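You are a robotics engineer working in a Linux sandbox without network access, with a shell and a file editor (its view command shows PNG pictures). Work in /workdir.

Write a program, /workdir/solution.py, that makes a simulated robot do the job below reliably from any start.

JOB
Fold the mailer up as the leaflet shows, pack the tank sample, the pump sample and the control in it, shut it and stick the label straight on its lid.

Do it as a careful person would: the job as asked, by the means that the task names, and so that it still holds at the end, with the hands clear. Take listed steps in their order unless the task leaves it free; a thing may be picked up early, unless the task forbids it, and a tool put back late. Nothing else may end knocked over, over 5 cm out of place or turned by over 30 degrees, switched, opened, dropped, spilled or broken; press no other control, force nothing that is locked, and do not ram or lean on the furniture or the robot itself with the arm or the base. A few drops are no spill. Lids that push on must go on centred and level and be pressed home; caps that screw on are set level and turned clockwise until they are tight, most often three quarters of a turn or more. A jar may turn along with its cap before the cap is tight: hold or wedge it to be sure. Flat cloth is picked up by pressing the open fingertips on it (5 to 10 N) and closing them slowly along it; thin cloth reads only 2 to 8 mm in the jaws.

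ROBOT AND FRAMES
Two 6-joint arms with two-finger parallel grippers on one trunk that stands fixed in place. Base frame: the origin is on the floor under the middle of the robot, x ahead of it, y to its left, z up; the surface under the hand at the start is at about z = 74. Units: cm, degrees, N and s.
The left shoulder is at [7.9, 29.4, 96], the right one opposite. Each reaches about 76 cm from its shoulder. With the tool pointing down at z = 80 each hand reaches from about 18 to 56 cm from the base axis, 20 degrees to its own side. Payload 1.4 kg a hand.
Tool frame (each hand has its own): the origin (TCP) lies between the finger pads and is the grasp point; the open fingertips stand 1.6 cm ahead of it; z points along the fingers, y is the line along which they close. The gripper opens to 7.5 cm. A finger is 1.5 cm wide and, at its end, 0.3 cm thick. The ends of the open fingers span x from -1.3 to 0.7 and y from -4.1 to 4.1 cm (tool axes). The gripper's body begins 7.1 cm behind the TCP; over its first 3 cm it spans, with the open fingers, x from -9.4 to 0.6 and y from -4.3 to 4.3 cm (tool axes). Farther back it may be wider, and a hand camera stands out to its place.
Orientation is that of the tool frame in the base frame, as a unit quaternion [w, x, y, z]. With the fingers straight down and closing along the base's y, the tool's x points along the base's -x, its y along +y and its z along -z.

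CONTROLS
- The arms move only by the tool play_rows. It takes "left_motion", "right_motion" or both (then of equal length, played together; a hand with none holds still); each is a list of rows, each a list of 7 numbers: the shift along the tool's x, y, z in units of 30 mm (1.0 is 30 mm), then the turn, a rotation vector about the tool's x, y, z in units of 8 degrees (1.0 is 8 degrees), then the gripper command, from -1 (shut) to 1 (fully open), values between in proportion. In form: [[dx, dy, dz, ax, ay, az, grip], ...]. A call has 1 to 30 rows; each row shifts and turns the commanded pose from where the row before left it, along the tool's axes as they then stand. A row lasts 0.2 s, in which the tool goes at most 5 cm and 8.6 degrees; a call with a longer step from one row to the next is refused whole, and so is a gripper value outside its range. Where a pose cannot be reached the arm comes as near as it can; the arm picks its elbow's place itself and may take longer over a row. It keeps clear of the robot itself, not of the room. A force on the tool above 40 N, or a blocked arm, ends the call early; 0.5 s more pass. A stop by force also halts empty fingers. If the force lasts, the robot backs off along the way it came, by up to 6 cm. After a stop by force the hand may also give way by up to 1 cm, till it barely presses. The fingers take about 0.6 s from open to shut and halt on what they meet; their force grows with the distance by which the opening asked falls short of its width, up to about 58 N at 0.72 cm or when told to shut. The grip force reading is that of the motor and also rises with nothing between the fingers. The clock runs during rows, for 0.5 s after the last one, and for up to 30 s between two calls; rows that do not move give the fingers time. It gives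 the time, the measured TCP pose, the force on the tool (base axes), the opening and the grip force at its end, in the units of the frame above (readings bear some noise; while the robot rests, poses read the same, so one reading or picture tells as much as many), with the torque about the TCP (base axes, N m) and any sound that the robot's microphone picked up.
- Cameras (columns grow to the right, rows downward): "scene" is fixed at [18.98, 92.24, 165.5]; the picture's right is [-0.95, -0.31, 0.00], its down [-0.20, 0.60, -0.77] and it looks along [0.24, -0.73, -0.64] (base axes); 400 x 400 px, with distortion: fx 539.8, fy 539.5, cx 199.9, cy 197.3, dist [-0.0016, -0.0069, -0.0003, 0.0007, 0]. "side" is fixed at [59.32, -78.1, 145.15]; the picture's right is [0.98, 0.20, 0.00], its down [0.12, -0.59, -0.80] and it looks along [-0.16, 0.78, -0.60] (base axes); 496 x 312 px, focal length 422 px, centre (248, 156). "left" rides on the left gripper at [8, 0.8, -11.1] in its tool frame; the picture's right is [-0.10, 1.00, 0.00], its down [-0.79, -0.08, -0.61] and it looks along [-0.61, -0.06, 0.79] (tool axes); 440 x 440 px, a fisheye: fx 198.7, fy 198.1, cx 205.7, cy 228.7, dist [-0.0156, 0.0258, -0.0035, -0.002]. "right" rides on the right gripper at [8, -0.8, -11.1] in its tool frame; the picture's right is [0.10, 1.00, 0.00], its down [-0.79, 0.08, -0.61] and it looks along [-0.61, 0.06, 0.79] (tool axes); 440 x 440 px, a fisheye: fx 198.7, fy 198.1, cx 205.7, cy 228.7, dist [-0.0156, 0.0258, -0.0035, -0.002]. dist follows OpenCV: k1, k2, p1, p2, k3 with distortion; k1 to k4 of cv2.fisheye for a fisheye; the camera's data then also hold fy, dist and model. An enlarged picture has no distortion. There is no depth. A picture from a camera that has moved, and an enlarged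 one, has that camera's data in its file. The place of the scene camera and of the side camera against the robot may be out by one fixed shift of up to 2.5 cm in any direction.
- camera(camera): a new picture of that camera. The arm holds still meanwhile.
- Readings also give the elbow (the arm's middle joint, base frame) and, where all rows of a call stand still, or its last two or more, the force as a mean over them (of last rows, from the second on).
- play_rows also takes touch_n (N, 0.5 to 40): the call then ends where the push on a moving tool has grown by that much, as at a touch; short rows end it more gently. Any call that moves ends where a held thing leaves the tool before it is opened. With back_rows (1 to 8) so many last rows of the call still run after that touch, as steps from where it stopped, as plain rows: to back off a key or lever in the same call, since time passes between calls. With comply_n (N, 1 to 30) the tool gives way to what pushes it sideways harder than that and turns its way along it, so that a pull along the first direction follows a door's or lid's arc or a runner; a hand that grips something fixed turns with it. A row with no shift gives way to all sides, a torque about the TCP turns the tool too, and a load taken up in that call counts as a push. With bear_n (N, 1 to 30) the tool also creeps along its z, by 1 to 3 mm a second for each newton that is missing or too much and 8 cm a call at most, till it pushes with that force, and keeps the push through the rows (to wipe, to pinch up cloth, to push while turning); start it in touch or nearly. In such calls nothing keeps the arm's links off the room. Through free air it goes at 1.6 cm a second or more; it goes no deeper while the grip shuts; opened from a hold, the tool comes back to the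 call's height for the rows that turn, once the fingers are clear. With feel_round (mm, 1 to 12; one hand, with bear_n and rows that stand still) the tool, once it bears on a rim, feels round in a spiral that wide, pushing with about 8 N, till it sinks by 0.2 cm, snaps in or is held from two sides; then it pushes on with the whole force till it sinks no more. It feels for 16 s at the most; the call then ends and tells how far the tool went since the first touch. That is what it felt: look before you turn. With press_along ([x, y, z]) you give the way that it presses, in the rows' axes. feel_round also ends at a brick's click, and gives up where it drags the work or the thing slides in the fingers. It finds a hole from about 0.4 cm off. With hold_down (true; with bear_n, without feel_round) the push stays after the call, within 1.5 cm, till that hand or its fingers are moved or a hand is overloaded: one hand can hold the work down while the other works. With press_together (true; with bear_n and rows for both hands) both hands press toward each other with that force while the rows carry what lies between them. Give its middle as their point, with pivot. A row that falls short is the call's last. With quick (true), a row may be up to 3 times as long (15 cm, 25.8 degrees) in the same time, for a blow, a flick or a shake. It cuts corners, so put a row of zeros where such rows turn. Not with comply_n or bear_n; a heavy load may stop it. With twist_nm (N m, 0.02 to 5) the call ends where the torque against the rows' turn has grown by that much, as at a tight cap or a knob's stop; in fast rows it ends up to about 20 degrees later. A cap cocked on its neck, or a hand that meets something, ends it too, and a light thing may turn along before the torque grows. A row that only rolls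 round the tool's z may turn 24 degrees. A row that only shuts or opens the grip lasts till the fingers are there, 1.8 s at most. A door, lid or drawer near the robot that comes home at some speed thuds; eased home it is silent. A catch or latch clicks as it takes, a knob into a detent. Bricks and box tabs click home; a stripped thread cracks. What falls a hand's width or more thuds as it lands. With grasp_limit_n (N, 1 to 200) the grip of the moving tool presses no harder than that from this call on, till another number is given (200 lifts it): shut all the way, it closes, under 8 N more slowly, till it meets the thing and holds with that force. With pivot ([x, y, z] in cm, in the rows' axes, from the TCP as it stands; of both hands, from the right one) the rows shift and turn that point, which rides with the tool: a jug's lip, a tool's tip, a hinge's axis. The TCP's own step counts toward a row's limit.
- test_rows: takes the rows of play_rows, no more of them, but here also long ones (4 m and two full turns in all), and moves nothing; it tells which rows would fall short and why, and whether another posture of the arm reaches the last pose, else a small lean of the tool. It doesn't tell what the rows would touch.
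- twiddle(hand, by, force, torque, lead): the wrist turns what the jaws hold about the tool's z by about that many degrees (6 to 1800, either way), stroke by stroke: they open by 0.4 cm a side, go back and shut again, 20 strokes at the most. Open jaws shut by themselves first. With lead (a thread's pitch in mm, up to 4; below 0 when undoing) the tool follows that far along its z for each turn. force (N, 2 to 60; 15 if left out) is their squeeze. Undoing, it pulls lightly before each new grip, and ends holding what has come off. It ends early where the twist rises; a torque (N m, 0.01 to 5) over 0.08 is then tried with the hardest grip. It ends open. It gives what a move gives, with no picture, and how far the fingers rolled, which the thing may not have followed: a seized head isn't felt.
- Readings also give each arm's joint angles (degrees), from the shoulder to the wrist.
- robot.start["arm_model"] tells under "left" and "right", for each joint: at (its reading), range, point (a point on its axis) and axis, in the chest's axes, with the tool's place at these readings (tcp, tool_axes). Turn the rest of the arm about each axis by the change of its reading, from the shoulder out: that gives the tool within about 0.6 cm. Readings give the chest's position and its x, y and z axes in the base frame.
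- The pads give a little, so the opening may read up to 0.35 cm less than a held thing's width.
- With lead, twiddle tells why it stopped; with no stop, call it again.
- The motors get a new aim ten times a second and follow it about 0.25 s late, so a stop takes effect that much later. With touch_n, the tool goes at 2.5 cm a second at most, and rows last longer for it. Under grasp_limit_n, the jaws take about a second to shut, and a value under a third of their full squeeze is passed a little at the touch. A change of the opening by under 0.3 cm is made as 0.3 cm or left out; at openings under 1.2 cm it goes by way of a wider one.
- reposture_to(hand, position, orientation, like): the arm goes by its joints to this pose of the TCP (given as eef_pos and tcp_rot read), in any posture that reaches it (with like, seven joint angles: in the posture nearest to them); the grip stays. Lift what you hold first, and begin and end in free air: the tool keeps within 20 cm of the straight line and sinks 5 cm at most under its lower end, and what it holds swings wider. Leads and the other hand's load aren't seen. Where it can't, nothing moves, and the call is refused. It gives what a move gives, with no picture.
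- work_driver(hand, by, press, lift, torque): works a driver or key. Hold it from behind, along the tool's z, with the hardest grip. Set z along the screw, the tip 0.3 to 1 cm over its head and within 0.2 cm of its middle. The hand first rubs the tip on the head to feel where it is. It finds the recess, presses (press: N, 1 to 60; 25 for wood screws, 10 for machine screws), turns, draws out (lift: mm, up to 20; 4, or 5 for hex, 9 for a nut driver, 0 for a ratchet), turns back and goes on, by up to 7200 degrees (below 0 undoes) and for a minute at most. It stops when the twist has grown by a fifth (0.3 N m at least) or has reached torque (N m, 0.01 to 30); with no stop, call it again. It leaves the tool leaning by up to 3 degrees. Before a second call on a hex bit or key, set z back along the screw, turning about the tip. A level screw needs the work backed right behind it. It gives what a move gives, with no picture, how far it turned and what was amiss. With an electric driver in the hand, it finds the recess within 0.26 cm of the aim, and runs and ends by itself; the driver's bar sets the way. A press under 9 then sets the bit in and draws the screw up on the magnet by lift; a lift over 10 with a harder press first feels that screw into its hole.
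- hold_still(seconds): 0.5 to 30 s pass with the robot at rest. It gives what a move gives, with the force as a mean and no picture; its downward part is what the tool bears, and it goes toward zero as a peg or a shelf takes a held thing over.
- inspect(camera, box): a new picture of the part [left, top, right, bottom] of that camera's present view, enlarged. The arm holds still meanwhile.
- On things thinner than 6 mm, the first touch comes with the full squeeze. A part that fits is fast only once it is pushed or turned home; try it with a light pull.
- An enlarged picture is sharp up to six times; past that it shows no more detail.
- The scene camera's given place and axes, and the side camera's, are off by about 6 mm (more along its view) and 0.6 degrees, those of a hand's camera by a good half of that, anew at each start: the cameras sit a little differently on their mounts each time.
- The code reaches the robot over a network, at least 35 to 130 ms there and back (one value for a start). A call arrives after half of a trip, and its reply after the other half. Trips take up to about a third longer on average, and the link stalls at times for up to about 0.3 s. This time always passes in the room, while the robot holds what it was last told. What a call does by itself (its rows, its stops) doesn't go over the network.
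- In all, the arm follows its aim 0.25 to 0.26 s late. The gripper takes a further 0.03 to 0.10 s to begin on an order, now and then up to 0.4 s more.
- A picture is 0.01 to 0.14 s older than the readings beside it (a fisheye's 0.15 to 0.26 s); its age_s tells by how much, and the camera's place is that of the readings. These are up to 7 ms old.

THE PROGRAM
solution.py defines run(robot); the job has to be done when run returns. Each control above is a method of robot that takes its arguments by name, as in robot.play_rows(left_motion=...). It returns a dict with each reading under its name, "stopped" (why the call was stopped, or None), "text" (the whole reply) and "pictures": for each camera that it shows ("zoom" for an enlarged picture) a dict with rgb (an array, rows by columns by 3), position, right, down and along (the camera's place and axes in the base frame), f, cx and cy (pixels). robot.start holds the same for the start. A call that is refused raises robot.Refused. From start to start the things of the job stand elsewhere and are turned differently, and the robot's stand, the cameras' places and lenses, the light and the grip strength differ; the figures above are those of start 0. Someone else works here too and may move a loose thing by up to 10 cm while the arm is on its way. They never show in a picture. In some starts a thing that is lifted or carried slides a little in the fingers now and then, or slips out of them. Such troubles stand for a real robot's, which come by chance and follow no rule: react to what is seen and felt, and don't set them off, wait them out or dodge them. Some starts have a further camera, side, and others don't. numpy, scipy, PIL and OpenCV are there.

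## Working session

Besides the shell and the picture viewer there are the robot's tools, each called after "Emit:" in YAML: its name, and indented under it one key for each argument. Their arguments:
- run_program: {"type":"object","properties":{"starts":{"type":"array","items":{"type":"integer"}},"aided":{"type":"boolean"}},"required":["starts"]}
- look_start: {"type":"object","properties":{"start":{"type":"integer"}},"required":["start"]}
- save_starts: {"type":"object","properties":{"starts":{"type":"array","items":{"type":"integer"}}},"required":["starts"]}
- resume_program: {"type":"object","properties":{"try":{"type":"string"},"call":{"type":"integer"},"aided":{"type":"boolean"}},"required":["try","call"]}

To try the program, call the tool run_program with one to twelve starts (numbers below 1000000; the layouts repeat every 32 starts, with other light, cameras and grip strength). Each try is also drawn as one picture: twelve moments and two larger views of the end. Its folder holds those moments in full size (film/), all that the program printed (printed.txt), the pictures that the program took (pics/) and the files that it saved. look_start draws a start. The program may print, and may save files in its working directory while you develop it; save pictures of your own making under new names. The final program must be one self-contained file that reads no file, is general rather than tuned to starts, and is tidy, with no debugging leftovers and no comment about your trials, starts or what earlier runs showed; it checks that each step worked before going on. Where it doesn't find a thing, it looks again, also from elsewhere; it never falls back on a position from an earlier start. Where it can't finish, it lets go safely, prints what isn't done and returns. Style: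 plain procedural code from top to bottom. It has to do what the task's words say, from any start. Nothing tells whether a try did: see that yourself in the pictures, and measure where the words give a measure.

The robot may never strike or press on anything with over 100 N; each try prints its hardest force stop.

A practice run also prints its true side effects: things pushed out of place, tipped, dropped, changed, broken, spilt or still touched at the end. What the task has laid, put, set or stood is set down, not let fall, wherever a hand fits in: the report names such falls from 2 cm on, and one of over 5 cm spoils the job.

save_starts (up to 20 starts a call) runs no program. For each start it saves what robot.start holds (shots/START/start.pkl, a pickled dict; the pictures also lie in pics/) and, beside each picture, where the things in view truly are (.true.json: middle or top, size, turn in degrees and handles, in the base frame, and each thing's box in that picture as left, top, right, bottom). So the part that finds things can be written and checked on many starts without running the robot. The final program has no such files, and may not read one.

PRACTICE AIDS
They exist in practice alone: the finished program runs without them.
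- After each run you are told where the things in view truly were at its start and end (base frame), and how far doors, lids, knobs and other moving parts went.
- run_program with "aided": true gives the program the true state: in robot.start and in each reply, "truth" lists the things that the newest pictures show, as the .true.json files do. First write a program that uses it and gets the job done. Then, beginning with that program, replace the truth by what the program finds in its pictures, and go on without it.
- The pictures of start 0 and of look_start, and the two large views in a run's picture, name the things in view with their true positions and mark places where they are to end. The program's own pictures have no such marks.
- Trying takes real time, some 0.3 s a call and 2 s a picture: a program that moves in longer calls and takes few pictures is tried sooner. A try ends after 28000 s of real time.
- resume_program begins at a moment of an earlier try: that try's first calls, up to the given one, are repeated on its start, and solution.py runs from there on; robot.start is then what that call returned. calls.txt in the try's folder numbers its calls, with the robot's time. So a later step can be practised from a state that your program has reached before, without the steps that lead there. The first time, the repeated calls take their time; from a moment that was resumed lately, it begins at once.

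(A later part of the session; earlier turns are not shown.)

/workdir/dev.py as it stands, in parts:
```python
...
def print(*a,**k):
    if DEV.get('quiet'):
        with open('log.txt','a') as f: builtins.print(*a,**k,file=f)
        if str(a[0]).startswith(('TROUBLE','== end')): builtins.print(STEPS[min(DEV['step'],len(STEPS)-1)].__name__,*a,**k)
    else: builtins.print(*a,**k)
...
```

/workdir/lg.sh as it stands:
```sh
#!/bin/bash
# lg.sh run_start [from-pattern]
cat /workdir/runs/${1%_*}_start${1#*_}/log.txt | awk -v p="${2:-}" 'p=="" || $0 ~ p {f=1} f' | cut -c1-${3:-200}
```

```bash
cd /workdir; cat src/d_mailer.py src/d_room.py src/d_sight.py
```

```text
# ---------------------------------------------------------------- the mailer's panels

def both_sides(half):
    return half + [(-x, y) for x, y in half[::-1]]


# Each panel on the flat blank: what it hangs on, a point of its crease, the way outward from it, and its outline.
PANELS = {'base': (None, (0, 0), (0, 0), both_sides([(8.79, -5.15), (8.79, 5.15)])),
          'front': ('base', (0, -5.15), (0, -1), both_sides([(8.5, -10.87), (8.5, -5.15)])),
          'back': ('base', (0, 5.15), (0, 1), both_sides([(8.5, 5.15), (8.5, 10.95)])),
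          'lid': ('back', (0, 10.95), (0, 1), both_sides([(7.7, 10.95), (7.7, 20.9)])),
          'tuck': ('lid', (0, 20.9), (0, 1), both_sides([(7.27, 20.9), (7.27, 23.7), (7.1, 24.55), (6.62, 25.28),
                                                         (5.9, 25.76), (5.07, 25.93)]))}
for side_name, s_ in (('right', 1), ('left', -1)):
    for name_, parent_, hinge_, outline_ in (
            ('front ear', 'front', (8.48, -8), [(8.48, -10.7), (10.67, -10.53), (13.2, -9.07), (13.2, -5.78), (8.48, -5.45)]),
            ('back ear', 'back', (8.48, 8), [(8.48, 5.45), (13.2, 5.78), (13.2, 9.07), (10.67, 10.53), (8.48, 10.7)]),
            ('outer', 'base', (8.79, 0), [(8.79, -5.25), (14.6, -5.25), (14.6, 5.25), (8.79, 5.25)]),
            ('top', side_name + ' outer', (14.6, 0), [(14.6, -4.9), (15.24, -4.85), (15.24, 4.85), (14.6, 4.9)]),
            ('inner', side_name + ' top', (15.24, 0), [(15.24, -4.82), (20.88, -4.53), (20.88, 4.53), (15.24, 4.82)]),
            ('wing', 'lid', (7.64, 16), [(7.64, 11.2), (8.9, 11.45), (9.95, 12.1), (11.0, 13.1), (11.9, 14.25),
                                         (12.6, 15.35), (12.6, 18.41), (7.64, 20.25)])):
        PANELS[side_name + ' ' + name_] = (parent_, (s_ * hinge_[0], hinge_[1]), (s_, 0), [(s_ * x, y) for x, y in outline_][::s_])
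ACROSS = {'right': 1, 'left': -1}
SPRING = 20


def panel_frame(name, folds=None, base=None):
    """Origin and axes that take a point of the flat blank (z from the card's middle) to where it is on a panel."""
    parent, hinge, outward, _ = PANELS[name]
    if parent is None:
        origin, axes = frame_of(K['pose']) if base is None else base
        return origin + axes[:, 2] * CARD / 2, axes
    origin, axes = panel_frame(parent, folds, base)
    angle = folds[name] if folds and name in folds else K['folds'].get(name, 0.0)
    fold, hinge = spin((outward[1], -outward[0], 0), angle), vec(*hinge, 0)
    return origin + axes @ (hinge - fold @ hinge), axes @ fold


def panel_frames(pose, folds):
    """The frames of all panels at once."""
    origin, axes = frame_of(pose)
    frames = {'base': (origin + UP * CARD / 2, axes)}
    for name, (parent, hinge, outward, _) in list(PANELS.items())[1:]:
        (origin, axes), hinge = frames[parent], vec(*hinge, 0)
        fold = turn(vec(outward[1], -outward[0], 0) * np.radians(folds.get(name, 0.0)))
        frames[name] = origin + axes @ (hinge - fold @ hinge), axes @ fold
    return frames


def on_panel(name, x, y, z=0.0, folds=None, base=None):
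    origin, axes = panel_frame(name, folds, base)
    return origin + axes @ vec(x, y, z)


def place(x, y, z):
    """A point given in the mailer's frame."""
    origin, axes = frame_of(K['pose'])
    return origin + axes @ vec(x, y, z)


def way(x, y, z):
    """A direction given in the mailer's frame."""
    return frame_of(K['pose'])[1] @ vec(x, y, z)


def tip_at(point, R, opening=SHUT, finger=0, depth=1.6):
    """The stop at which a fingertip (finger 1 or -1 by its side along the tool's y, 0 for the middle) is at a point."""
    return point - R @ vec(0, finger * opening / 2, depth), R, opening


# ---------------------------------------------------------------- room to move

# A finger and the rest of the hand as balls (x, y, z, radius) in the tool frame.
FINGER_BALLS = np.array([(0, 0.1, 1.0, 0.7), (-0.5, 0.2, -0.2, 1.1), (-1.1, 0.3, -1.6, 1.7), (-0.6, 0.8, -3.6, 1.5),
                         (-3.2, 0.3, -3.7, 1.7), (-0.7, 1.3, -5.7, 1.7), (-3.5, 0.7, -5.9, 1.7), (-6, 0.4, -6, 1.5)])
HAND_BALLS = np.array([(x, y, -8.6, 2.2) for x in (-7.6, -4.4, -1.2) for y in (-2.8, 0, 2.8)]
                      + [(-4.4, 0, z, 3.5) for z in (-12.5, -15.5, -18.5)] + [(2, 0, -13.3, 1.3), (5, 0, -12.3, 1.3), (8, 0, -11.3, 2.2)])
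TRUNK = (vec(0, 0, TABLE), np.eye(3), vec(-20, -70, -20), vec(17, 70, 10))
PANEL_GRIDS = {name: np.array([(x, y, 0) for x in np.linspace(low[0], high[0], int((high[0] - low[0]) / 3.5) + 2)
                               for y in np.linspace(low[1], high[1], int((high[1] - low[1]) / 3.5) + 2)])
               for name, panel in PANELS.items() for low, high in [(np.min(panel[3], 0), np.max(panel[3], 0))]}
JAR_RADIUS, JAR_HEIGHT, FEEDER_HEIGHT = 1.8, 3.4, 7.5


def hand_balls(p, R, opening):
    finger = FINGER_BALLS + (0, opening / 2, 0, 0)
    balls = np.vstack([finger, finger * (1, -1, 1, 1), HAND_BALLS])
    return np.column_stack([p + balls[:, :3] @ R.T, balls[:, 3]])


def arm_balls(hand, q, opening, first=2):
    """The hand and the arm's links from a joint on, as balls."""
    a, A, points, _ = forward(hand, q)
    links = np.vstack([np.linspace(points[j], points[j + 1], 7 if j < 3 else 3) for j in range(first, 5)])
    return np.vstack([hand_balls(*true_pose(hand, a, A, q), opening), np.column_stack([links, np.full(len(links), 4.3)])])


def jar_block(spot):
    return vec(*spot[:2], TABLE), np.eye(3), vec(-JAR_RADIUS, -JAR_RADIUS, 0), vec(JAR_RADIUS, JAR_RADIUS, JAR_HEIGHT)


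def feeder_block():
    return (*frame_of(K['label']), vec(-6, -4, 0), vec(6, 10.3, FEEDER_HEIGHT))


def standing_things():
    """The feeder and the jars that stand on the table, as blocks: origin, axes, lowest and highest corner."""
    return [jar_block(spot) for spot in K['jars'].values()] + ([] if K['label'] is None else [feeder_block()])


def mailer_blocks():
    return [(*frame, vec(*np.min(PANELS[name][3], 0), -0.2), vec(*np.max(PANELS[name][3], 0), 0.2))
            for name, frame in panel_frames(K['pose'], K['folds']).items()]


def mailer_balls(base=None, folds=None):
    """The mailer as small balls."""
    points = np.vstack([origin + PANEL_GRIDS[name] @ axes.T for name in PANELS for origin, axes in [panel_frame(name, folds, base)]])
    return np.column_stack([points, np.full(len(points), 0.2)])


def moved(balls, pose):
    """Balls that were laid out with the mailer at the origin, for the mailer at a pose."""
    return np.column_stack([balls[:, :3] @ spin(UP, pose[2]).T + (pose[0], pose[1], 0), balls[:, 3]])


def gap(balls, blocks):
    """The least distance from balls to blocks."""
    origin, axes, low, high = (np.array(part) for part in zip(*blocks))
    local = np.einsum('bnk,bkj->bnj', balls[None, :, :3] - origin[:, None], axes)
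    beyond = np.maximum(np.maximum(low[:, None] - local, local - high[:, None]), 0)
    return (np.linalg.norm(beyond, axis=2) - balls[:, 3]).min()


def gap_between(balls, others):
    return (np.linalg.norm(balls[:, None, :3] - others[None, :, :3], axis=2) - balls[:, 3:] - others[:, 3]).min()


def travel(hand, stop, *further, hanging=0.0, **options):
    """Take a hand to a stop round whatever is in the way, and on through further stops. Something may hang from its tips."""
    fell_behind(hand)
    blocks = standing_things() + mailer_blocks() + [TRUNK]
    other = arm_balls(OTHER[hand], reading(OTHER[hand])[2], width(OTHER[hand]))
    opening = K['opening'][hand]
    wide = max(opening, stop[2] or 0)

    def room(q):
        balls = arm_balls(hand, q, wide)
        if hanging:
            p, R = true_pose(hand, *forward(hand, q)[:2], q)
            balls = np.vstack([balls, np.r_[p + R[:, 2] * hanging, hanging]])
        return min(gap(balls, blocks), (balls[:, 2] - balls[:, 3]).min() - TABLE, gap_between(balls, other) - 1.5)

    def squeeze(postures):
        """By how much a way through postures comes too near to anything, but for what its ends force on it."""
        steps = np.vstack([np.linspace(a, b, int(np.abs(b - a).max() / 0.07) + 2) for a, b in zip(postures, postures[1:])])
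        rooms, along = np.array([room(q) for q in steps]), np.r_[0, np.cumsum(np.abs(np.diff(steps, axis=0)).max(1))]
        wanted = np.minimum(np.minimum(rooms[0] + 5 * along, rooms[-1] + 5 * (along[-1] - along)), 3.0)
        return (wanted - rooms + 3 * np.maximum(np.minimum(wanted, 0.8) - rooms, 0)).max()

    (a, A), (b, B, _) = K['goal'][hand], stop
    leave, enter = ([[]] + [[posture(hand, p + by, R)] for by in (-7 * R[:, 2], 7 * UP, 13 * UP - 4 * R[:, 2], vec(0, 13 * SIDE[hand], 3))]
                    for p, R in ((a, A), (b, B)))
    ways = sorted((first + last for first in leave for last in enter), key=len)
    ways += [first + [posture(hand, *parking(hand, 0)[:2])] + last for first in leave for last in enter]
    start, (end, miss), best = K['command'][hand][2], posture(hand, b, B), (np.inf, None)
    need(miss < 1.5, f'the {hand} hand cannot reach where it has to go')
    for vias in ways:
        if best[0] > 0.4 and all(miss < 0.5 for _, miss in vias):
            postures = [start] + [q for q, _ in vias] + [end]
            best = min(best, (squeeze(postures), postures), key=lambda way_: way_[0])
    if best[0] > 1.0:
        print('   squeeze', hand, round(best[0], 1))
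    steps = [q for a, b in zip(best[1], best[1][1:]) for q in np.linspace(a, b, int(np.abs(b - a).max() / 0.13) + 2)[1:]]
    stops = [(*true_pose(hand, *forward(hand, q)[:2], q), opening if 2 * k < len(steps) else stop[2]) for k, q in enumerate(steps[:-1])]
    follow(hand, stops + [stop, *further], **{'speed': 4, **options})
    if fell_behind(hand):
        follow(hand, [stop, *further][-1:], speed=2, rest=1)


# ---------------------------------------------------------------- seeing the folded mailer

def rim(outline, spacing):
    """Points along a panel's outline, each with the way along it and the way outward."""
    corners, rows = np.array(outline, float), []
    for a, b in zip(corners, np.roll(corners, -1, 0)):
        d, count = unit(b - a), int(np.linalg.norm(b - a) / spacing) + 1
        out = vec(d[1], -d[0]) * np.sign(vec(d[1], -d[0]) @ (a - corners.mean(0)))
        rows += [[(*(a + (b - a) * k / count), 0), (*d, 0), (*out, 0)] for k in range(count)]
    return np.array(rows)


COARSE_RIMS = {name: rim(panel[3], 2.5)[:, 0] for name, panel in PANELS.items()}
FINE_RIMS = {name: rim(panel[3], 0.5) for name, panel in PANELS.items()}


def face_toward(view, origin, axes):
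    """The origin of that face of a panel which a camera sees."""
    return origin + axes[:, 2] * CARD / 2 * np.sign((view['p'] - origin) @ axes[:, 2])


def silhouette(view, frames):
    mask = np.zeros(view['rgb'].shape[:2], np.uint8)
    rims = [face_toward(view, origin, axes) + COARSE_RIMS[name] @ axes.T for name, (origin, axes) in frames.items()]
    pixels = np.int32(np.clip(project(view, np.vstack(rims)), -2000, 2000) * 16)
    for part in np.split(pixels, np.cumsum([len(points) for points in rims])[:-1]):
        cv2.fillPoly(mask, [part], 1, shift=4)
    return mask


def unhidden(view, blocks=()):
    """The pixels of a view that neither the arms nor the given blocks cover."""
    h, w = view['rgb'].shape[:2]
    mask = in_picture(view, np.mgrid[:w, :h].T.reshape(-1, 2)).reshape(h, w).astype(np.uint8)
    for *centre, radius in view['arms']:
        ray = centre - view['p']
        distance = np.linalg.norm(ray)
        if distance > radius + 2 and ray @ view['R'][:, 2] > 0.1 * distance:
            u, v = unit(cross(ray, view['R'][:, 0] + 0.1)), unit(cross(ray, cross(ray, view['R'][:, 0] + 0.1)))
            ring = [centre + (radius + 0.02 + 0.005 * distance) * (u * cos(a) + v * sin(a)) for a in range(0, 360, 36)]
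            cv2.fillPoly(mask, [np.int32(np.clip(project(view, ring), -2000, 2000))], 0)
    for origin, axes, low, high in blocks:
        corners = origin + np.array(np.meshgrid(*zip(low - 0.4, high + 0.4))).reshape(3, -1).T @ axes.T
        if ((corners - view['p']) @ view['R'][:, 2]).min() > 0:
            cv2.fillConvexPoly(mask, cv2.convexHull(np.int32(np.clip(project(view, corners), -2000, 2000))), 0)
    return mask


def tint_of(rgb):
    f = cv2.GaussianBlur(rgb.astype(np.float32), (0, 0), 0.7)
    return (f[..., 2] - f[..., 0]) / (f[..., 2] + f[..., 0] + 20)


def prepared(view):
    """A view with what the fit needs. Its score is the area (cm2) of a pixel, counted for blue card and against all else."""
    free, tint = unhidden(view, standing_things()), tint_of(view['rgb'])
    near = (cv2.dilate(silhouette(view, panel_frames(K['pose'], K['folds'])), np.ones((61, 61))) > 0) & (free > 0)
    plain = tint[near & (tint < 0.17)]
    limit = np.clip(np.median(plain) if len(plain) else 0, -0.1, 0.08) * 0.55 + 0.16
    size = np.linalg.norm(place(0, 0, 3) - view['p']) / view['f'][0]
    return dict(view, free=free, blue=blueness(view['rgb']), card=np.clip((tint - limit) / 0.07, -1, 1), size=size,
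                score=np.clip((tint - limit) / 0.07, -1, 1) * free * np.float32(size ** 2))


def overlap(views, frames):
    return sum(float(view['score'][silhouette(view, frames) > 0].sum()) for view in views)


def edge_marks(view, frames, reach):
    """Points of the panels on the silhouette's edge, where the picture shows that edge, and at how many it could have."""
    mask, marks = silhouette(view, frames), []
    for name, (origin, axes) in frames.items():
        local = FINE_RIMS[name][:, 0] + FINE_RIMS[name][:, 1] * 0.1 + (face_toward(view, origin, axes) - origin) @ axes
        u, n = picture_normals(view, origin + local @ axes.T, FINE_RIMS[name][:, 1] @ axes.T, FINE_RIMS[name][:, 2] @ axes.T)
        edge = in_picture(view, u) & (sample(mask, u + 1.8 * n) + sample(mask, u + 4 * n) == 0) & (sample(mask, u - 3 * n) > 0)
        if edge.any():
            found, fall, _ = find_steps(view['blue'], u[edge], n[edge], reach)
            good = (fall > 6) & (sample(view['card'], found - 2.5 * n[edge]) > 0.3) & (sample(view['card'], found + 3 * n[edge]) < 0)
            free = sample(view['free'], found + 2 * n[edge]) * sample(view['free'], found - n[edge]) > 0
            marks.append((view, name, local[edge][good & free], found[good & free], n[edge][good & free], free.sum()))
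    return marks


def fit_mailer(views, doubts, shift_doubt, others=()):
    """Fit the mailer's pose and the angles of some creases (name: doubt in degrees) to views.

    Other states of its creases are taken up if they fit clearly better.
    Returns whether the views show the blue and the edges that are then to be expected."""
    views, names = [prepared(view) for view in views], list(doubts)
    K['folds'].update(max([{}, *others], key=lambda other: overlap(views, panel_frames(K['pose'], {**K['folds'], **other})) - 4 * bool(other)))
    guess = np.r_[K['pose'], [K['folds'].get(name, 0.0) for name in names]]
    spread = np.r_[shift_doubt, shift_doubt, 4 * shift_doubt, [doubts[name] for name in names]]

    def frames_at(x):
        return panel_frames(x[:3], {**K['folds'], **dict(zip(names, x[3:]))})

    def worth(x):
        return overlap(views, frames_at(x)) - 0.6 * (((x - guess) / spread) ** 2).sum()

    def misfit(x, marks):
        frames = frames_at(x)
        return np.concatenate([((project(view, frames[name][0] + local @ frames[name][1].T) - found) * n).sum(1) * view['size'] / 0.3
                               for view, name, local, found, n, _ in marks] + [(x - guess) / spread * 0.5])

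    x = guess.copy()
    for trials in (np.linspace(-2.5, 2.5, 11), np.linspace(-1, 1, 7), np.linspace(-0.3, 0.3, 5)):
        for step in np.diag(spread):
            x = max((x + k * step for k in trials), key=worth)
    for reach in (0.7, 0.45, 0.3):
        marks = [mark for view in views for mark in edge_marks(view, frames_at(x), float(np.clip(round(reach / view['size']), 2, 9)))]
        fit = least_squares(misfit, x, args=(marks,), loss='cauchy', f_scale=0.6, x_scale=spread, diff_step=None, max_nfev=8)
        x = fit.x
    K['pose'] = x[:3]
    K['folds'].update(zip(names, x[3:]))
    masks = [silhouette(view, frames_at(x)) > 0 for view in views]
    shown = sum((view['score'][mask] > 0).sum() for view, mask in zip(views, masks))
    blue = shown / max(1, sum(view['free'][mask].sum() for view, mask in zip(views, masks)))
    edges = (np.abs(fit.fun[:-len(x)]) < 1).sum() / max(40, sum(mark[-1] for mark in marks))
    K['quality'] = blue, edges, sum(mark[-1] for mark in marks)
    return blue > 0.75 and edges > 0.55


def peek(hand):
    """Take a free hand to where its camera has the mailer in view."""
    side = SIDE[hand]
    R = tool((0.25, -0.35 * side, -1), (-1, 0.8 * side, 0))
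    travel(hand, (within_reach(hand, place(0, 0, 18) + vec(-5, 15 * side, 0), R), R, OPEN), rest=1)


def refit(*free_hands, others=(), **doubts):
    """Look where the mailer is now, and at the creases named (with _ for a space). It may have been moved a good way.

    A free hand goes to look if the cameras show too little of it."""
    doubts = {name.replace('_', ' '): doubt for name, doubt in doubts.items()}
    pose, folds, points = K['pose'], dict(K['folds']), mailer_balls()[:, :3]
    if free_hands and sum(showing(points).values()) < 0.7:
        peek(free_hands[0])
    views = views_of(points)
    for shift_doubt in (0.8, 4.0, 6.0):
        K['pose'], K['folds'] = pose, dict(folds)
        if shift_doubt > 5:
            for hand in free_hands[:1]:
                peek(hand)
            views = fixed_views() + [look(hand) for hand in HANDS if hand in showing(points)]
            if folds.get('back', 0) < 20:
                K['pose'] = search_blank(views, np.arange(0, 360, 4))[0]
        if views and (others or shift_doubt > 1):
            fit_mailer(views, {}, shift_doubt)
        if views and fit_mailer(views, doubts, 0.8, others):
            return
    K['pose'], K['folds'] = pose, folds
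    raise Trouble('the mailer does not look as it should')
```

```bash
cd /workdir; cat src/f_lid.py src/h_label.py
```

```text
# ---------------------------------------------------------------- shutting

LID_TILT = 30


def lid_grips(hand, opening):
    """Stops that bring the fingers in from the side, over the flat tuck flap and down onto the lid."""
    origin, axes = panel_frame('lid')
    R = axes @ tool((-ACROSS[hand] * sin(30), -cos(30), 0), (ACROSS[hand], 0, 0))
    return [tip_at(origin + axes @ vec(x * ACROSS[hand], y, 0), R, opening) for x, y in ((15, 22), (11, 22), (4, 21.6), (-0.5, 19.2))]


def hold_lid(hand):
    stops = lid_grips(hand, 4.5)
    travel(hand, *stops[:2], speed=3)
    follow(hand, stops[2:], speed=1.5, rest=1)
    settle(hand)
    follow(hand, [stops[-1], backed(stops[-1], 0, 0)], rest=3)
    need(width(hand) > 0.08, f'the {hand} hand missed the lid')
    shift(hand, 0, push=-7 * UP)


def leave_lid(hand):
    shift(hand, 0, push=0)
    follow(hand, lid_grips(hand, 4.5)[::-1], speed=2)


def wing_stop(hand, fold):
    name, R = hand + ' wing', side_tool(hand, 60, np.interp(fold, (30, 140), (0, 32)))
    return tip_at(touching(name, ACROSS[hand] * 11.3, 16.9, R, {name: fold}), R)


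def crease_wing(hand):
    """Sweep the lid's wing round with the shut fingers, so far that it will stand square by itself."""
    start = K['folds'].get(hand + ' wing', 0) - 25
    travel(hand, backed(wing_stop(hand, start), 6), wing_stop(hand, start), speed=3)
    sweep(hand, hand + ' wing', lambda fold: wing_stop(hand, fold), start, 155, 7, DWELL)
    ease_off(hand, [wing_stop(hand, fold) for fold in (140, 120, 100, 85, 68)])
    follow(hand, [backed(wing_stop(hand, 68), 7)], rest=1)


def astride(name, x, y, R, folds, spare=0.0):
    """The stop at which the front fingertip lies on a flap of the lid, and the rear one behind the lid with room to spare."""
    origin, axes = panel_frame('lid', folds)
    front = 1 if R[:, 1] @ axes[:, 2] > 0 else -1
    tip = touching(name, x, y, R, folds, (front,))
    opening = (axes[:, 2] @ (tip - origin) + CARD / 2) / (axes[:, 2] @ R[:, 1] * front)
    return tip_at(tip, R, max(SHUT, opening + spare), front)


def wing_pinch(hand, fold, lid=None):
    name, side, lid = hand + ' wing', ACROSS[hand], K['folds'].get('lid', 0) if lid is None else lid
    R = panel_frame('lid', {'lid': lid})[1] @ tool((-side * cos(22), -sin(22), np.interp(fold, (0, 60, 145, 174), (0.12, 0, 0, 0.08))), (0, -1, 0))
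    return astride(name, side * np.interp(fold, (60, 120), (11.2, 10.4)), np.interp(fold, (60, 120), (15.0, 14.3)), R, {name: fold, 'lid': lid},
                   np.interp(fold, (0, 60, 110, 145), (0, 1.8, 1.8, 0)))


def take_wing(hand):
    """Sweep a wing round with the front finger and pinch it onto the lid, which gives this hand a hold of the lid."""
    other, start = OTHER[hand], K['folds'].get(hand + ' wing', 0) - 25
    travel(hand, backed(wing_pinch(hand, start), 7), wing_pinch(hand, start), speed=3)
    sweep(hand, hand + ' wing', lambda fold: wing_pinch(hand, fold), start, 112, 7)
    play({hand: [wing_pinch(hand, fold) for fold in (128, 145, 160)], other: [(*K['goal'][other], None)] * 3}, speed=0.5,
         push={hand: way(-2 * ACROSS[hand], 0, 0), other: -5 * UP}, rest=1)
    follow(hand, [backed(wing_pinch(hand, 174), 0, 0)], push=0, speed=0.5, rest=3)
    need(width(hand) > 0.35, f'the {hand} hand missed the wing')
    shift(hand, 0, push=-5 * UP)
    K['folds'][hand + ' wing'] = 174


def tuck_grip(hand, fold, opening, out=0.0):
    origin, axes = panel_frame('tuck', {'tuck': fold})
    R = axes @ tool((-ACROSS[hand] * sin(30), -cos(30), 0), (ACROSS[hand], 0, 0))
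    return tip_at(origin + axes @ vec(0, 22.3 + out, 0), R, opening)


def break_tuck(hand):
    """Take the tuck flap alone and bend it forward, which softens its crease."""
    shift(hand, 0, push=0)
    set_jaws(hand, 2)
    follow(hand, [tuck_grip(hand, 0, 2), tuck_grip(hand, 0, 0)], rest=2)
    follow(hand, [tuck_grip(hand, fold, 0) for fold in (15, 30, 45, 60)], turning=5, rest=12)
    follow(hand, [tuck_grip(hand, 45, 0), tuck_grip(hand, 33, 0), tuck_grip(hand, 33, 3), tuck_grip(hand, 33, 3), tuck_grip(hand, 33, 3, 6)], speed=2)
    K['folds']['tuck'] = 30


def tilt_lid(hand):
    follow(hand, [backed(wing_pinch(hand, 174, lid), 0, 0) for lid in (10, 20, LID_TILT)], push=-5 * UP, turning=4, rest=1)
    K['folds']['lid'] = LID_TILT


def ridge_stop(hand, lid, tuck, spare=0.0):
    return astride('tuck', 0, 24.7, upright_tool(hand, 28, lid - LID_TILT), {'lid': lid, 'tuck': tuck}, spare)


def take_ridge(hand):
    """With the lid tilted by the other hand, sweep the tuck flap over with the front finger and stay astride of it."""
    def stop(tuck):
        return ridge_stop(hand, K['folds']['lid'], tuck, np.interp(tuck, (-20, 20, 90, 118), (0, 2.5, 2, 0)))

    start = K['folds']['tuck'] - 25
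    p, R, wide = stop(start)
    travel(hand, (p + 6 * UP, R, wide), (p, R, wide), speed=3)
    sweep(hand, 'tuck', stop, start, 118, 9)
    K['folds']['tuck'] = 110


def free_wing(hand):
    play({each: [(*K['goal'][each], None)] for each in HANDS}, push={hand: -3 * UP, OTHER[hand]: -4 * UP}, rest=1)
    follow(hand, [wing_pinch(hand, fold) for fold in (160, 145, 128, 112, 96, 80)], push=0, speed=0.6)
    follow(hand, [backed(wing_pinch(hand, 80), 8)], rest=1)
    K['folds'][hand + ' wing'] = 92


def behind_stops(hand):
    R = side_tool(hand, 52, -5)
    return [tip_at(place(x * ACROSS[hand], y, z), R) for x, y, z in ((12, 9, 7), (2, 7.6, 1.5), (1, 6.4, 0.7), (1, 6.0, 0.2))]


def stand_behind(hand):
    """Set the shut fingers on the table behind the mailer, as a stop for it."""
    stops = behind_stops(hand)
    travel(hand, *stops[:2], speed=3)
    follow(hand, stops[2:3], speed=0.8)
    settle(hand)
    follow(hand, stops[3:], speed=0.4)
    shift(hand, 0, push=-16 * UP)


def tuck_in(hand, tuck=130):
    """Bring the lid down with the tuck flap held in, let the flap go behind the front wall and press the lid home."""
    other, pose = OTHER[hand], K['pose']
    shift(hand, 0, push=-2.5 * UP)
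    for lid in (31, 38, 45, 52, 59, 65, 70):
        back = way(0, np.interp(lid, (30, 55), (0, 2.5)), 0)
        K['pose'] = beside(pose, 0, max(0, -lag(other)[:3] @ way(0, 1, 0)))
        play({hand: [ridge_stop(hand, lid, tuck)], other: [(*K['goal'][other], None)]}, speed=0.6, turning=4,
             push={hand: back - 2.5 * UP, other: -1.5 * back - 14 * UP})
    p, R, wide = ridge_stop(hand, 70, tuck)
    rear = 1 if R[:, 1] @ way(0, 1, 0) > 0 else -1
    origin, axes = panel_frame('lid', {'lid': 70})
    along = (p + R @ vec(0, rear * wide / 2, 1.6) - origin) @ axes[:, 1]

    def press(lid, forward, opening):
        R = upright_tool(hand, 28, forward)
        return tip_at(touching('lid', 0, along, R, {'lid': lid}, (rear,)), R, opening, rear)

    play({hand: [press(71, 36, wide + 0.6), press(73, 25, wide + 1.4), press(76, 12, 6.5)], other: [(*K['goal'][other], None)] * 3},
         speed=0.4, turning=3, rest=1, push={hand: -4 * UP, other: -12 * UP})
    follow(hand, [press(lid, 12, 6.5) for lid in (83, 90)], speed=0.6, push=-10 * UP, rest=DWELL)
    shift(hand, 0, push=0)
    shift(hand, 3 * UP, speed=0.6)
    shift(hand, way(0, -3, 10))
    shift(other, way(0, 0.5, 0.5), push=0)
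    shift(other, way(2 * ACROSS[other], 2.5, 1))
    shift(other, way(10 * ACROSS[other], 0, 10), rest=1)
    K['folds'].update({'lid': 90, 'tuck': 90, 'left wing': 90, 'right wing': 90})


# ---------------------------------------------------------------- the label

# Where the fingertips take the label, in its frame, and where its middle belongs on the shut mailer.
PINCH, LABEL_SEAT = vec(0, -2.5, 0), vec(1.8, 0.15, 5.95)


def label_stop(point, axes, pitch, grip, opening=0):
    """The stop at which the label's near end is at a point and its far end points down by so many degrees.

    The grip is the fingertips' place from that end, and the tool's axes, in the label's frame."""
    axes = axes @ spin((1, 0, 0), -pitch)
    return tip_at(point + axes @ grip[0], axes @ grip[1], opening)


def label_grip(skew, camera):
    return np.zeros(3), tool((-sin(skew), cos(skew), 0), (camera * cos(skew), camera * sin(skew), 0))


def peel_stop(pitch, grip, height=0.0, opening=0):
    origin, axes = frame_of(K['label'])
    return label_stop(origin + axes @ PINCH + (FEEDER_HEIGHT + height) * UP, axes, pitch, grip, opening)


def lay_stop(pitch, y, height, grip, opening=0):
    """The stop with the label's near end so far from its seat's middle, and so high over the lid."""
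    return label_stop(place(*(LABEL_SEAT + (0, y, height))), frame_of(K['pose'])[1], pitch, grip, opening)


def choose_label_grip():
    """The pitch and the grip at which the right hand reaches both the feeder and the lid best."""
    best = (-np.inf, None)
    for pitch in (40, 30, 50):
        for camera, skew in [(1, skew) for skew in (-10, 0, -20, 10, -30, 20)] + [(-1, skew) for skew in (30, 45, 15, 60)]:
            grip = label_grip(skew, camera)
            stops = [backed(peel_stop(pitch, grip), 5), peel_stop(pitch, grip), peel_stop(pitch, grip, 6), lay_stop(30, -2, 6, grip), lay_stop(22, -2.8, 1, grip)]
            merit = 14 - 0.1 * abs(skew + 5) - 0.15 * abs(pitch - 40)
            for stop in stops:
                merit = min(merit, slack('right', *stop[:2])) if merit > best[0] else merit
            best = max(best, (merit, (pitch, grip)), key=lambda option: option[0])
    need(best[0] > -2, 'the label is out of reach')
    return best[1]


def peel_label():
    """Take the label by the end that overhangs the feeder and lift it off."""
    for _ in range(3):
        pitch, grip = choose_label_grip()
        expected = K['label']
        travel('right', backed(peel_stop(pitch, grip, 2, 3), 6), rest=1)
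        K['label'] = find_label([look('right')] + fixed_views(vec(*expected[:2], TABLE + FEEDER_HEIGHT), 36), expected, 13)
        if K['label'] is None:
            K['label'] = expected
            raise Trouble('the label is not on its feeder')
        if np.linalg.norm((K['label'] - expected) / (1.5, 1.5, 8)) < 1:
            break
    follow('right', [backed(peel_stop(pitch, grip, 0.2, 3), by) for by in (4, 1)], speed=1)
    settle('right')
    follow('right', [peel_stop(pitch, grip, 0.2, 3)], speed=1, rest=1)
    follow('right', [peel_stop(pitch, grip, height) for height in (0.4, 0.7, 1.0, 1.2)], rest=2)
    follow('right', [peel_stop(pitch, grip, 4)], speed=0.5)
    follow('right', [peel_stop(pitch, grip, 8)], speed=1)
    K['load'] = 'label'
    return grip


def dab_stop(x, y, height=0.0, opening=SHUT):
    return tip_at(place(*(LABEL_SEAT + (x, y, 0.4 + height))), upright_tool('left', 40), opening)


def measure_label_grip(grip):
    """Look how the label lies in the fingers."""
    p, R = where('right')
    axes = R @ grip[1].T
    origin = p + R @ vec(0, 0, 1.6) - axes @ (grip[0] + PINCH)
    views = [look('left')] + fixed_views(origin, 24)
    origin, axes, share = fit_label(views, origin, axes @ spin((1, 0, 0), -4), (0.6, 0.6, 0.25, 4, 2, 6))
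    need(share > 0.35, 'the label is not in the right hand')
    normal = R[:, 1] * np.sign(R[:, 1] @ axes[:, 2])
    across = unit(axes[:, 0] - normal * (axes[:, 0] @ normal))
    flat = np.column_stack([across, cross(normal, across), normal])
    return (p + R @ vec(0, 0, 1.6) - origin - axes @ PINCH) @ flat * (1, 1, 0), flat.T @ R


def lay_label(grip):
    """Let the label's far edge touch the lid, roll the label down, pin it with the other hand and draw the fingers out."""
    refit('left', lid=3)
    y, height = 4 - 6.5 * cos(34), 6.5 * sin(34)
    travel('right', lay_stop(30, y, height + 6, grip), lay_stop(30, y, height + 2, grip), hanging=4, rest=1)
    travel('left', dab_stop(-6, 1, 8, OPEN), rest=1)
    grip = measure_label_grip(grip)
    follow('right', [lay_stop(30, y, height + 1, grip)], speed=0.6, rest=1)
    settle('right')
    follow('right', [lay_stop(30, y, height - 0.3, grip), lay_stop(25, -2.15, 1.9, grip), lay_stop(22, -2.45, 0.9, grip)], speed=0.4, rest=1)
    follow('left', [dab_stop(-4, 2.4, 5), dab_stop(0, 2.4, 3), dab_stop(0, 2.4)], speed=1.5)
    shift('left', 0, push=-8 * UP, rest=3)
    follow('right', [lay_stop(22, -2.45, 1.2, grip, 1.5)], rest=3)
    follow('right', [lay_stop(22, -4.2, 1.2, grip, 1.5), lay_stop(22, -7, 1.5, grip, 1.5)], speed=0.45)
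    follow('right', [lay_stop(22, -9, 7, grip, 1.5)], speed=2)
    K['load'] = None


def press_label():
    """Dab the label down all over with both fingertips."""
    shift('left', 0, push=0)
    shift('left', 1.5 * UP)
    for x, opening in ((0, 2.2), (-2.1, 2.2), (2.1, 2.2), (2.1, 6.2), (0, 6.2), (-2.1, 6.2)):
        follow('left', [dab_stop(x, 0, 1.5, opening)] * 2 + [dab_stop(x, 0, 0, opening)], speed=1.2, push=0)
        shift('left', 0, push=-10 * UP, rest=2)
        follow('left', [dab_stop(x, 0, 1.5, opening)], push=0)
    follow('left', [dab_stop(-3, 0, 8, OPEN)], rest=1)
```

```bash
cd /workdir; for s in 35 36 47 37; do echo "#### $s"; ./lg.sh 115_$s '' 170 | head -45; done
```

```text
#### 35
== 0 calibrate_on_blank call 0 t=0 wall=0
   toff [-0.02 0.3 0.47] misfits [1.1 1.3 1.5 2 0.9 0.8 1.1 1 1.2 2.2 2 2.6] ['scene', 'right', 'left', 'side']
== 1 find_things call 35 t=56 wall=170
   #41 label [57.09 -25.74 -109.1] err [0.41 0.36 -0.58]
   #41 tank sample [64.8 35.98] err [-0.08 0.28]
   #41 pump sample [65.85 23.1] err [-0.24 0.1]
   #41 control [59.83 29.26] err [-0.25 0.17]
   w[40.5 0 -90] p[34.5 -2 -95] r[36 6 -80] l[40.5 -2 -95] l[40.5 0 -90]
== 2 lift_front_wall call 41 t=63 wall=200
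   #45 [51.6 11.6 130] err [-0.1 0 -0.1]   fr=0(-1)
   #47 pump sample [65.98 23.33] err [-0.1 0.33]
   #63 [51.6 11.6 130] err [0 0 0.1]  
   #76 [50.1 13.4 161] err [0 0 -0.6]   ~fr=0(0)
   #85 [50.1 13.4 161] err [0.1 0 -0.5]  
   #93 [43 11 -157] err [0.1 0.1 -0.6]   fr=0(0)
   #102 [43 11 -157] err [0.1 0 -0.6]  
   #110 [37.9 4.5 -128] err [0.2 0 -0.2]   fr=0(0)
   #118 [37.9 4.5 -128] err [0.2 0.1 -0.2]  
   #126 [34.6 0.2 -109] err [0.2 0 -0.3]   fr=0(0)
   ! 132 heard: thud
   #142 [30.5 -2 -68] err [4.3 2.2 -41.3] q0/0 tilt 155 ~fr=0(6)
TROUBLE 142 lift_front_wall the mailer does not look as it should
   #154 [30.5 -2 -68] err [4.3 2.2 -41.3] q0/0 tilt 155 ~fr=0(6)
TROUBLE 154 lift_front_wall the mailer does not look as it should
   #166 [30.6 -2 -68] err [4.2 2.2 -41.3] q0/0 tilt 155 ~fr=0(6)
TROUBLE 166 lift_front_wall the mailer does not look as it should
   #171 [30.6 -2 -68] err [4.2 2.2 -41.3]  tilt 155
    fail
#### 36
== 0 calibrate_on_blank call 0 t=0 wall=0
   toff [0.01 -0 0.41] misfits [1.8 0.7 1 2.5 2.5 1.4 0.8 1.2 0.9 1 1.7 4] ['scene', 'right', 'left', 'side']
== 1 find_things call 35 t=54 wall=166
   #41 label [61.76 -31.02 -89.41] err [-0.15 0.08 0.18]
   #41 tank sample [43.99 18.93] err [0.19 -0.07]
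   #41 pump sample [65.57 29.84] err [0.46 -0.05]
   #41 control [54.97 17.64] err [0.26 -0.16]
   w[40.5 0 -90] p[36 -2 -100] r[40.5 0 -85] l[40.5 -4 -95] l[40.5 0 -90]
== 2 lift_front_wall call 41 t=61 wall=189
   #45 [48 -4.9 -124] err [0 0 0]   ~fr=0(0)
   #47 control [54.52 17.79] err [-0.19 -0.01]
   #57 tank sample [44.18 19.03] err [0.37 0.04]
   #72 [48 -4.9 -124] err [0 0 0.1]  
   #80 [39.5 -2.1 -104] err [0 0 -0.1]   fr=0(0)
   #87 [39.5 -2.1 -104] err [0 0 0]  
   #95 [37.6 -2.1 -100] err [0 -0.1 -0.3]   ~fr=0(0)
   ! 101 heard: thud
   #111 [22.9 -2.7 -92] err [14.7 0.5 -8.3] q0/0 tilt 86 ~fr=0(6)
TROUBLE 111 lift_front_wall the mailer does not look as it should
   #124 [23.1 -2.8 -93] err [14.5 0.6 -7.3] q0/0 tilt 86 ~fr=0(6)
TROUBLE 124 lift_front_wall the mailer does not look as it should
   #137 [23.1 -2.8 -94] err [14.5 0.6 -6.3] q0/0 tilt 86 ~fr=0(6)
TROUBLE 137 lift_front_wall the mailer does not look as it should
   #142 [23.2 -2.8 -94] err [14.4 0.6 -6.3]  tilt 85
    fail r lag=[0.2 0.4 0.1]/0.9 w=7.48 push=[0 0 0 0 0 0]
#### 47
== 0 calibrate_on_blank call 0 t=0 wall=0
   toff [0.02 0.22 -0.14] misfits [1.1 1.4 2.7 2.3 1 0.7 1.1 0.9 1.2 2.1 2 2.5] ['scene', 'right', 'left', 'side']
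== 1 find_things call 35 t=54 wall=157
   #41 label [43.46 -32.02 -83.22] err [0.24 0.16 -0.08]
   #41 tank sample [69.92 19.98] err [-0.4 0.16]
   #41 pump sample [58.56 23.65] err [-0.26 0.13]
   #41 control [48.84 36.45] err [-0.18 0.03]
   w[40.5 0 -90] p[34.5 -2 -95] r[40.5 2 -100] l[40.5 -2 -95] l[40.5 0 -90]
== 2 lift_front_wall call 41 t=60 wall=198
   #45 [45.7 1.9 137] err [0 0 0]   ~fr=0(-0)
   #52 [45.7 1.9 137] err [-0.1 0 0.2]  
   #60 [42.3 4.1 178] err [-0.1 -0.1 0.4]   ~fr=0(1)
   #67 [42.3 4.1 178] err [0.1 -0.1 -0.1]  
   #80 [35.1 8.9 -165] err [0 0 0.6]   fr=0(1)
   #87 [35.1 8.9 -165] err [0 0 0.6]  
   #95 [30.8 3.6 -142] err [0.1 0 0]   fr=0(1)
   #102 [30.8 3.6 -142] err [0.1 0 0.1]  
   #110 [28.2 0.1 -133] err [0.2 0 0.6]   fr=0(1)
   #117 [28.2 0.1 -133] err [0.2 -0.1 0.7]  
   #125 [28.6 -0.6 -128] err [0.1 0 0.2]   fr=0(1)
   #132 [28.6 -0.6 -128] err [0.1 0 0.4]  
   #140 [32.3 -2.8 -107] err [0.1 0 0.3]   ~fr=0(1)
   #147 [32.3 -2.8 -107] err [0.1 0 0.4]  
   #155 [33.4 -2.3 -102] err [0.1 0 0.4]   ~fr=0(1)
   ! 161 heard: thud
   #171 [18.7 -11.1 -121] err [14.8 8.8 19.4] q0/0 tilt 123 ~fr=0(8)
TROUBLE 171 lift_front_wall the mailer does not look as it should
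   #184 [18.7 -11.1 -121] err [14.8 8.8 19.4] q0/0 tilt 123 ~fr=0(8)
TROUBLE 184 lift_front_wall the mailer does not look as it should
   #197 [18.7 -11.1 -121] err [14.8 8.8 19.4] q0/0 tilt 123 ~fr=0(8)
TROUBLE 197 lift_front_wall the mailer does not look as it should
   #202 [18.7 -11.1 -121] err [14.8 8.8 19.4]  tilt 123
    fail
#### 37
== 0 calibrate_on_blank call 0 t=0 wall=0
TROUBLE 33 calibrate_on_blank the blank did not lie still
TROUBLE 66 calibrate_on_blank the blank did not lie still
TROUBLE 99 calibrate_on_blank the blank did not lie still
   #100 [35.8 17.1 -102] err [0.7 0.6 0.6]  
    fail r lag=[-0.1 -0.4 -0.1]/0.5 w=7.50 push=[0 0 0 0 0 0]
```

```bash
cd /workdir; ls runs/115_start35 runs/115_start35/film; ls runs/115_start36/pics | head -50; cat showv.py | head -40
```

```text
runs/115_start35:
calls.txt
film
film.png
log.txt
pics
printed.txt
solution.py

runs/115_start35/film:
00_0s.png
01_20s.png
02_38s.png
03_56s.png
04_76s.png
05_93s.png
06_123s.png
07_151s.png
08_177s.png
09_211s.png
10_225s.png
11_246s.png
000_left.json
000_left.png
000_right.json
000_right.png
000_scene.json
000_scene.png
000_side.json
000_side.png
002_scene.json
002_scene.png
003_side.json
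003_side.png
006_left.json
006_left.png
009_left.json
009_left.png
011_left.json
011_left.png
013_left.json
013_left.png
016_left.json
016_left.png
021_right.json
021_right.png
023_right.json
023_right.png
026_right.json
026_right.png
028_right.json
028_right.png
030_right.json
030_right.png
033_right.json
033_right.png
038_left.json
038_left.png
041_zoom.json
041_zoom.png
042_zoom.json
042_zoom.png
043_scene.json
043_scene.png
044_side.json
044_side.png
046_left.json
046_left.png
049_right.json
049_right.png
050_zoom.json
050_zoom.png
# showv.py cols size files...: views with the believed mailer drawn, cropped round it
from dev import *
import sys
out=[];cols,size=int(sys.argv[1]),int(sys.argv[2])
for f in sys.argv[3:]:
    d=pickle.load(open(f if '/' in f else glob.glob('views/%s*.pkl'%f)[0],'rb'));v=d['view'];K.update(pose=d['pose'],folds=d['folds'])
    u=project(v,mailer_balls()[:,:3]);h,w=v['rgb'].shape[:2]
    if os.environ.get('AT'):
        a=[float(x) for x in os.environ['AT'].split(',')];u=project(v,place(*a[:3])+np.vstack([np.eye(3),-np.eye(3)])*a[3])
    lo=np.clip(u.min(0)-8,0,[w,h]);hi=np.clip(u.max(0)+8,0,[w,h]);c=(lo+hi)/2;r=max((hi-lo).max()/2,20);s=size/2/r
    im=cv2.warpAffine(v['rgb'][:,:,::-1],np.array([[s,0,size/2-s*c[0]],[0,s,size/2-s*c[1]]]),(size,size),flags=cv2.INTER_CUBIC)
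    im=np.uint8(255*(im/255.)**0.65)
    if not os.environ.get('RAW'):
        for n,(o,A) in panel_frames(K['pose'],K['folds']).items():
            cv2.polylines(im,[np.int32(((project(v,o+COARSE_RIMS[n]@A.T)-c)*s+size/2).clip(-3000,3000))],True,(0,255,255),1,cv2.LINE_AA)
    cv2.putText(im,f[-16:],(3,12),0,0.4,(255,255,255));out.append(im)
while len(out)%cols: out.append(out[0]*0)
cv2.imwrite('v/a.png',np.vstack([np.hstack(out[i:i+cols]) for i in range(0,len(out),cols)]))
```

```bash
cd /workdir; python3 -c "
import cv2,numpy as np
ims=[cv2.resize(cv2.imread(f),(450,450)) for f in ['runs/115_start35/film/00_0s.png','runs/115_start35/film/08_177s.png','runs/115_start35/film/09_211s.png']]
print(cv2.imread('runs/115_start35/film/00_0s.png').shape)
import glob
g=sorted(glob.glob('runs/115_start36/film/*'));print(g)
ims2=[cv2.resize(cv2.imread(f),(450,450)) for f in [g[0],g[7],g[8]]]
cv2.imwrite('v/a.png',np.vstack([np.hstack(ims),np.hstack(ims2)]))
"; sed -n 120,140p runs/115_start35/calls.txt | cut -c1-200
```

```text
(400, 640, 3)
['runs/115_start36/film/00_0s.png', 'runs/115_start36/film/01_19s.png', 'runs/115_start36/film/02_32s.png', 'runs/115_start36/film/03_54s.png', 'runs/115_start36/film/04_66s.png', 'runs/115_start36/film/05_84s.png', 'runs/115_start36/film/06_95s.png', 'runs/115_start36/film/07_115s.png', 'runs/115_start36/film/08_138s.png', 'runs/115_start36/film/09_157s.png', 'runs/115_start36/film/10_170s.png', 'runs/115_start36/film/11_189s.png']
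120 188.0 s play_rows
121 190.4 s play_rows
122 192.2 s play_rows
123 192.2 s inspect
124 192.3 s inspect
125 192.4 s camera
126 192.5 s camera
127 196.7 s play_rows
128 199.6 s play_rows
129 200.6 s play_rows
130 202.1 s play_rows
131 203.1 s play_rows
132 205.2 s play_rows
133 208.0 s play_rows
134 208.0 s inspect
135 208.1 s inspect
136 208.2 s camera
137 208.2 s camera
138 211.4 s play_rows
139 211.4 s camera
140 211.5 s camera
```

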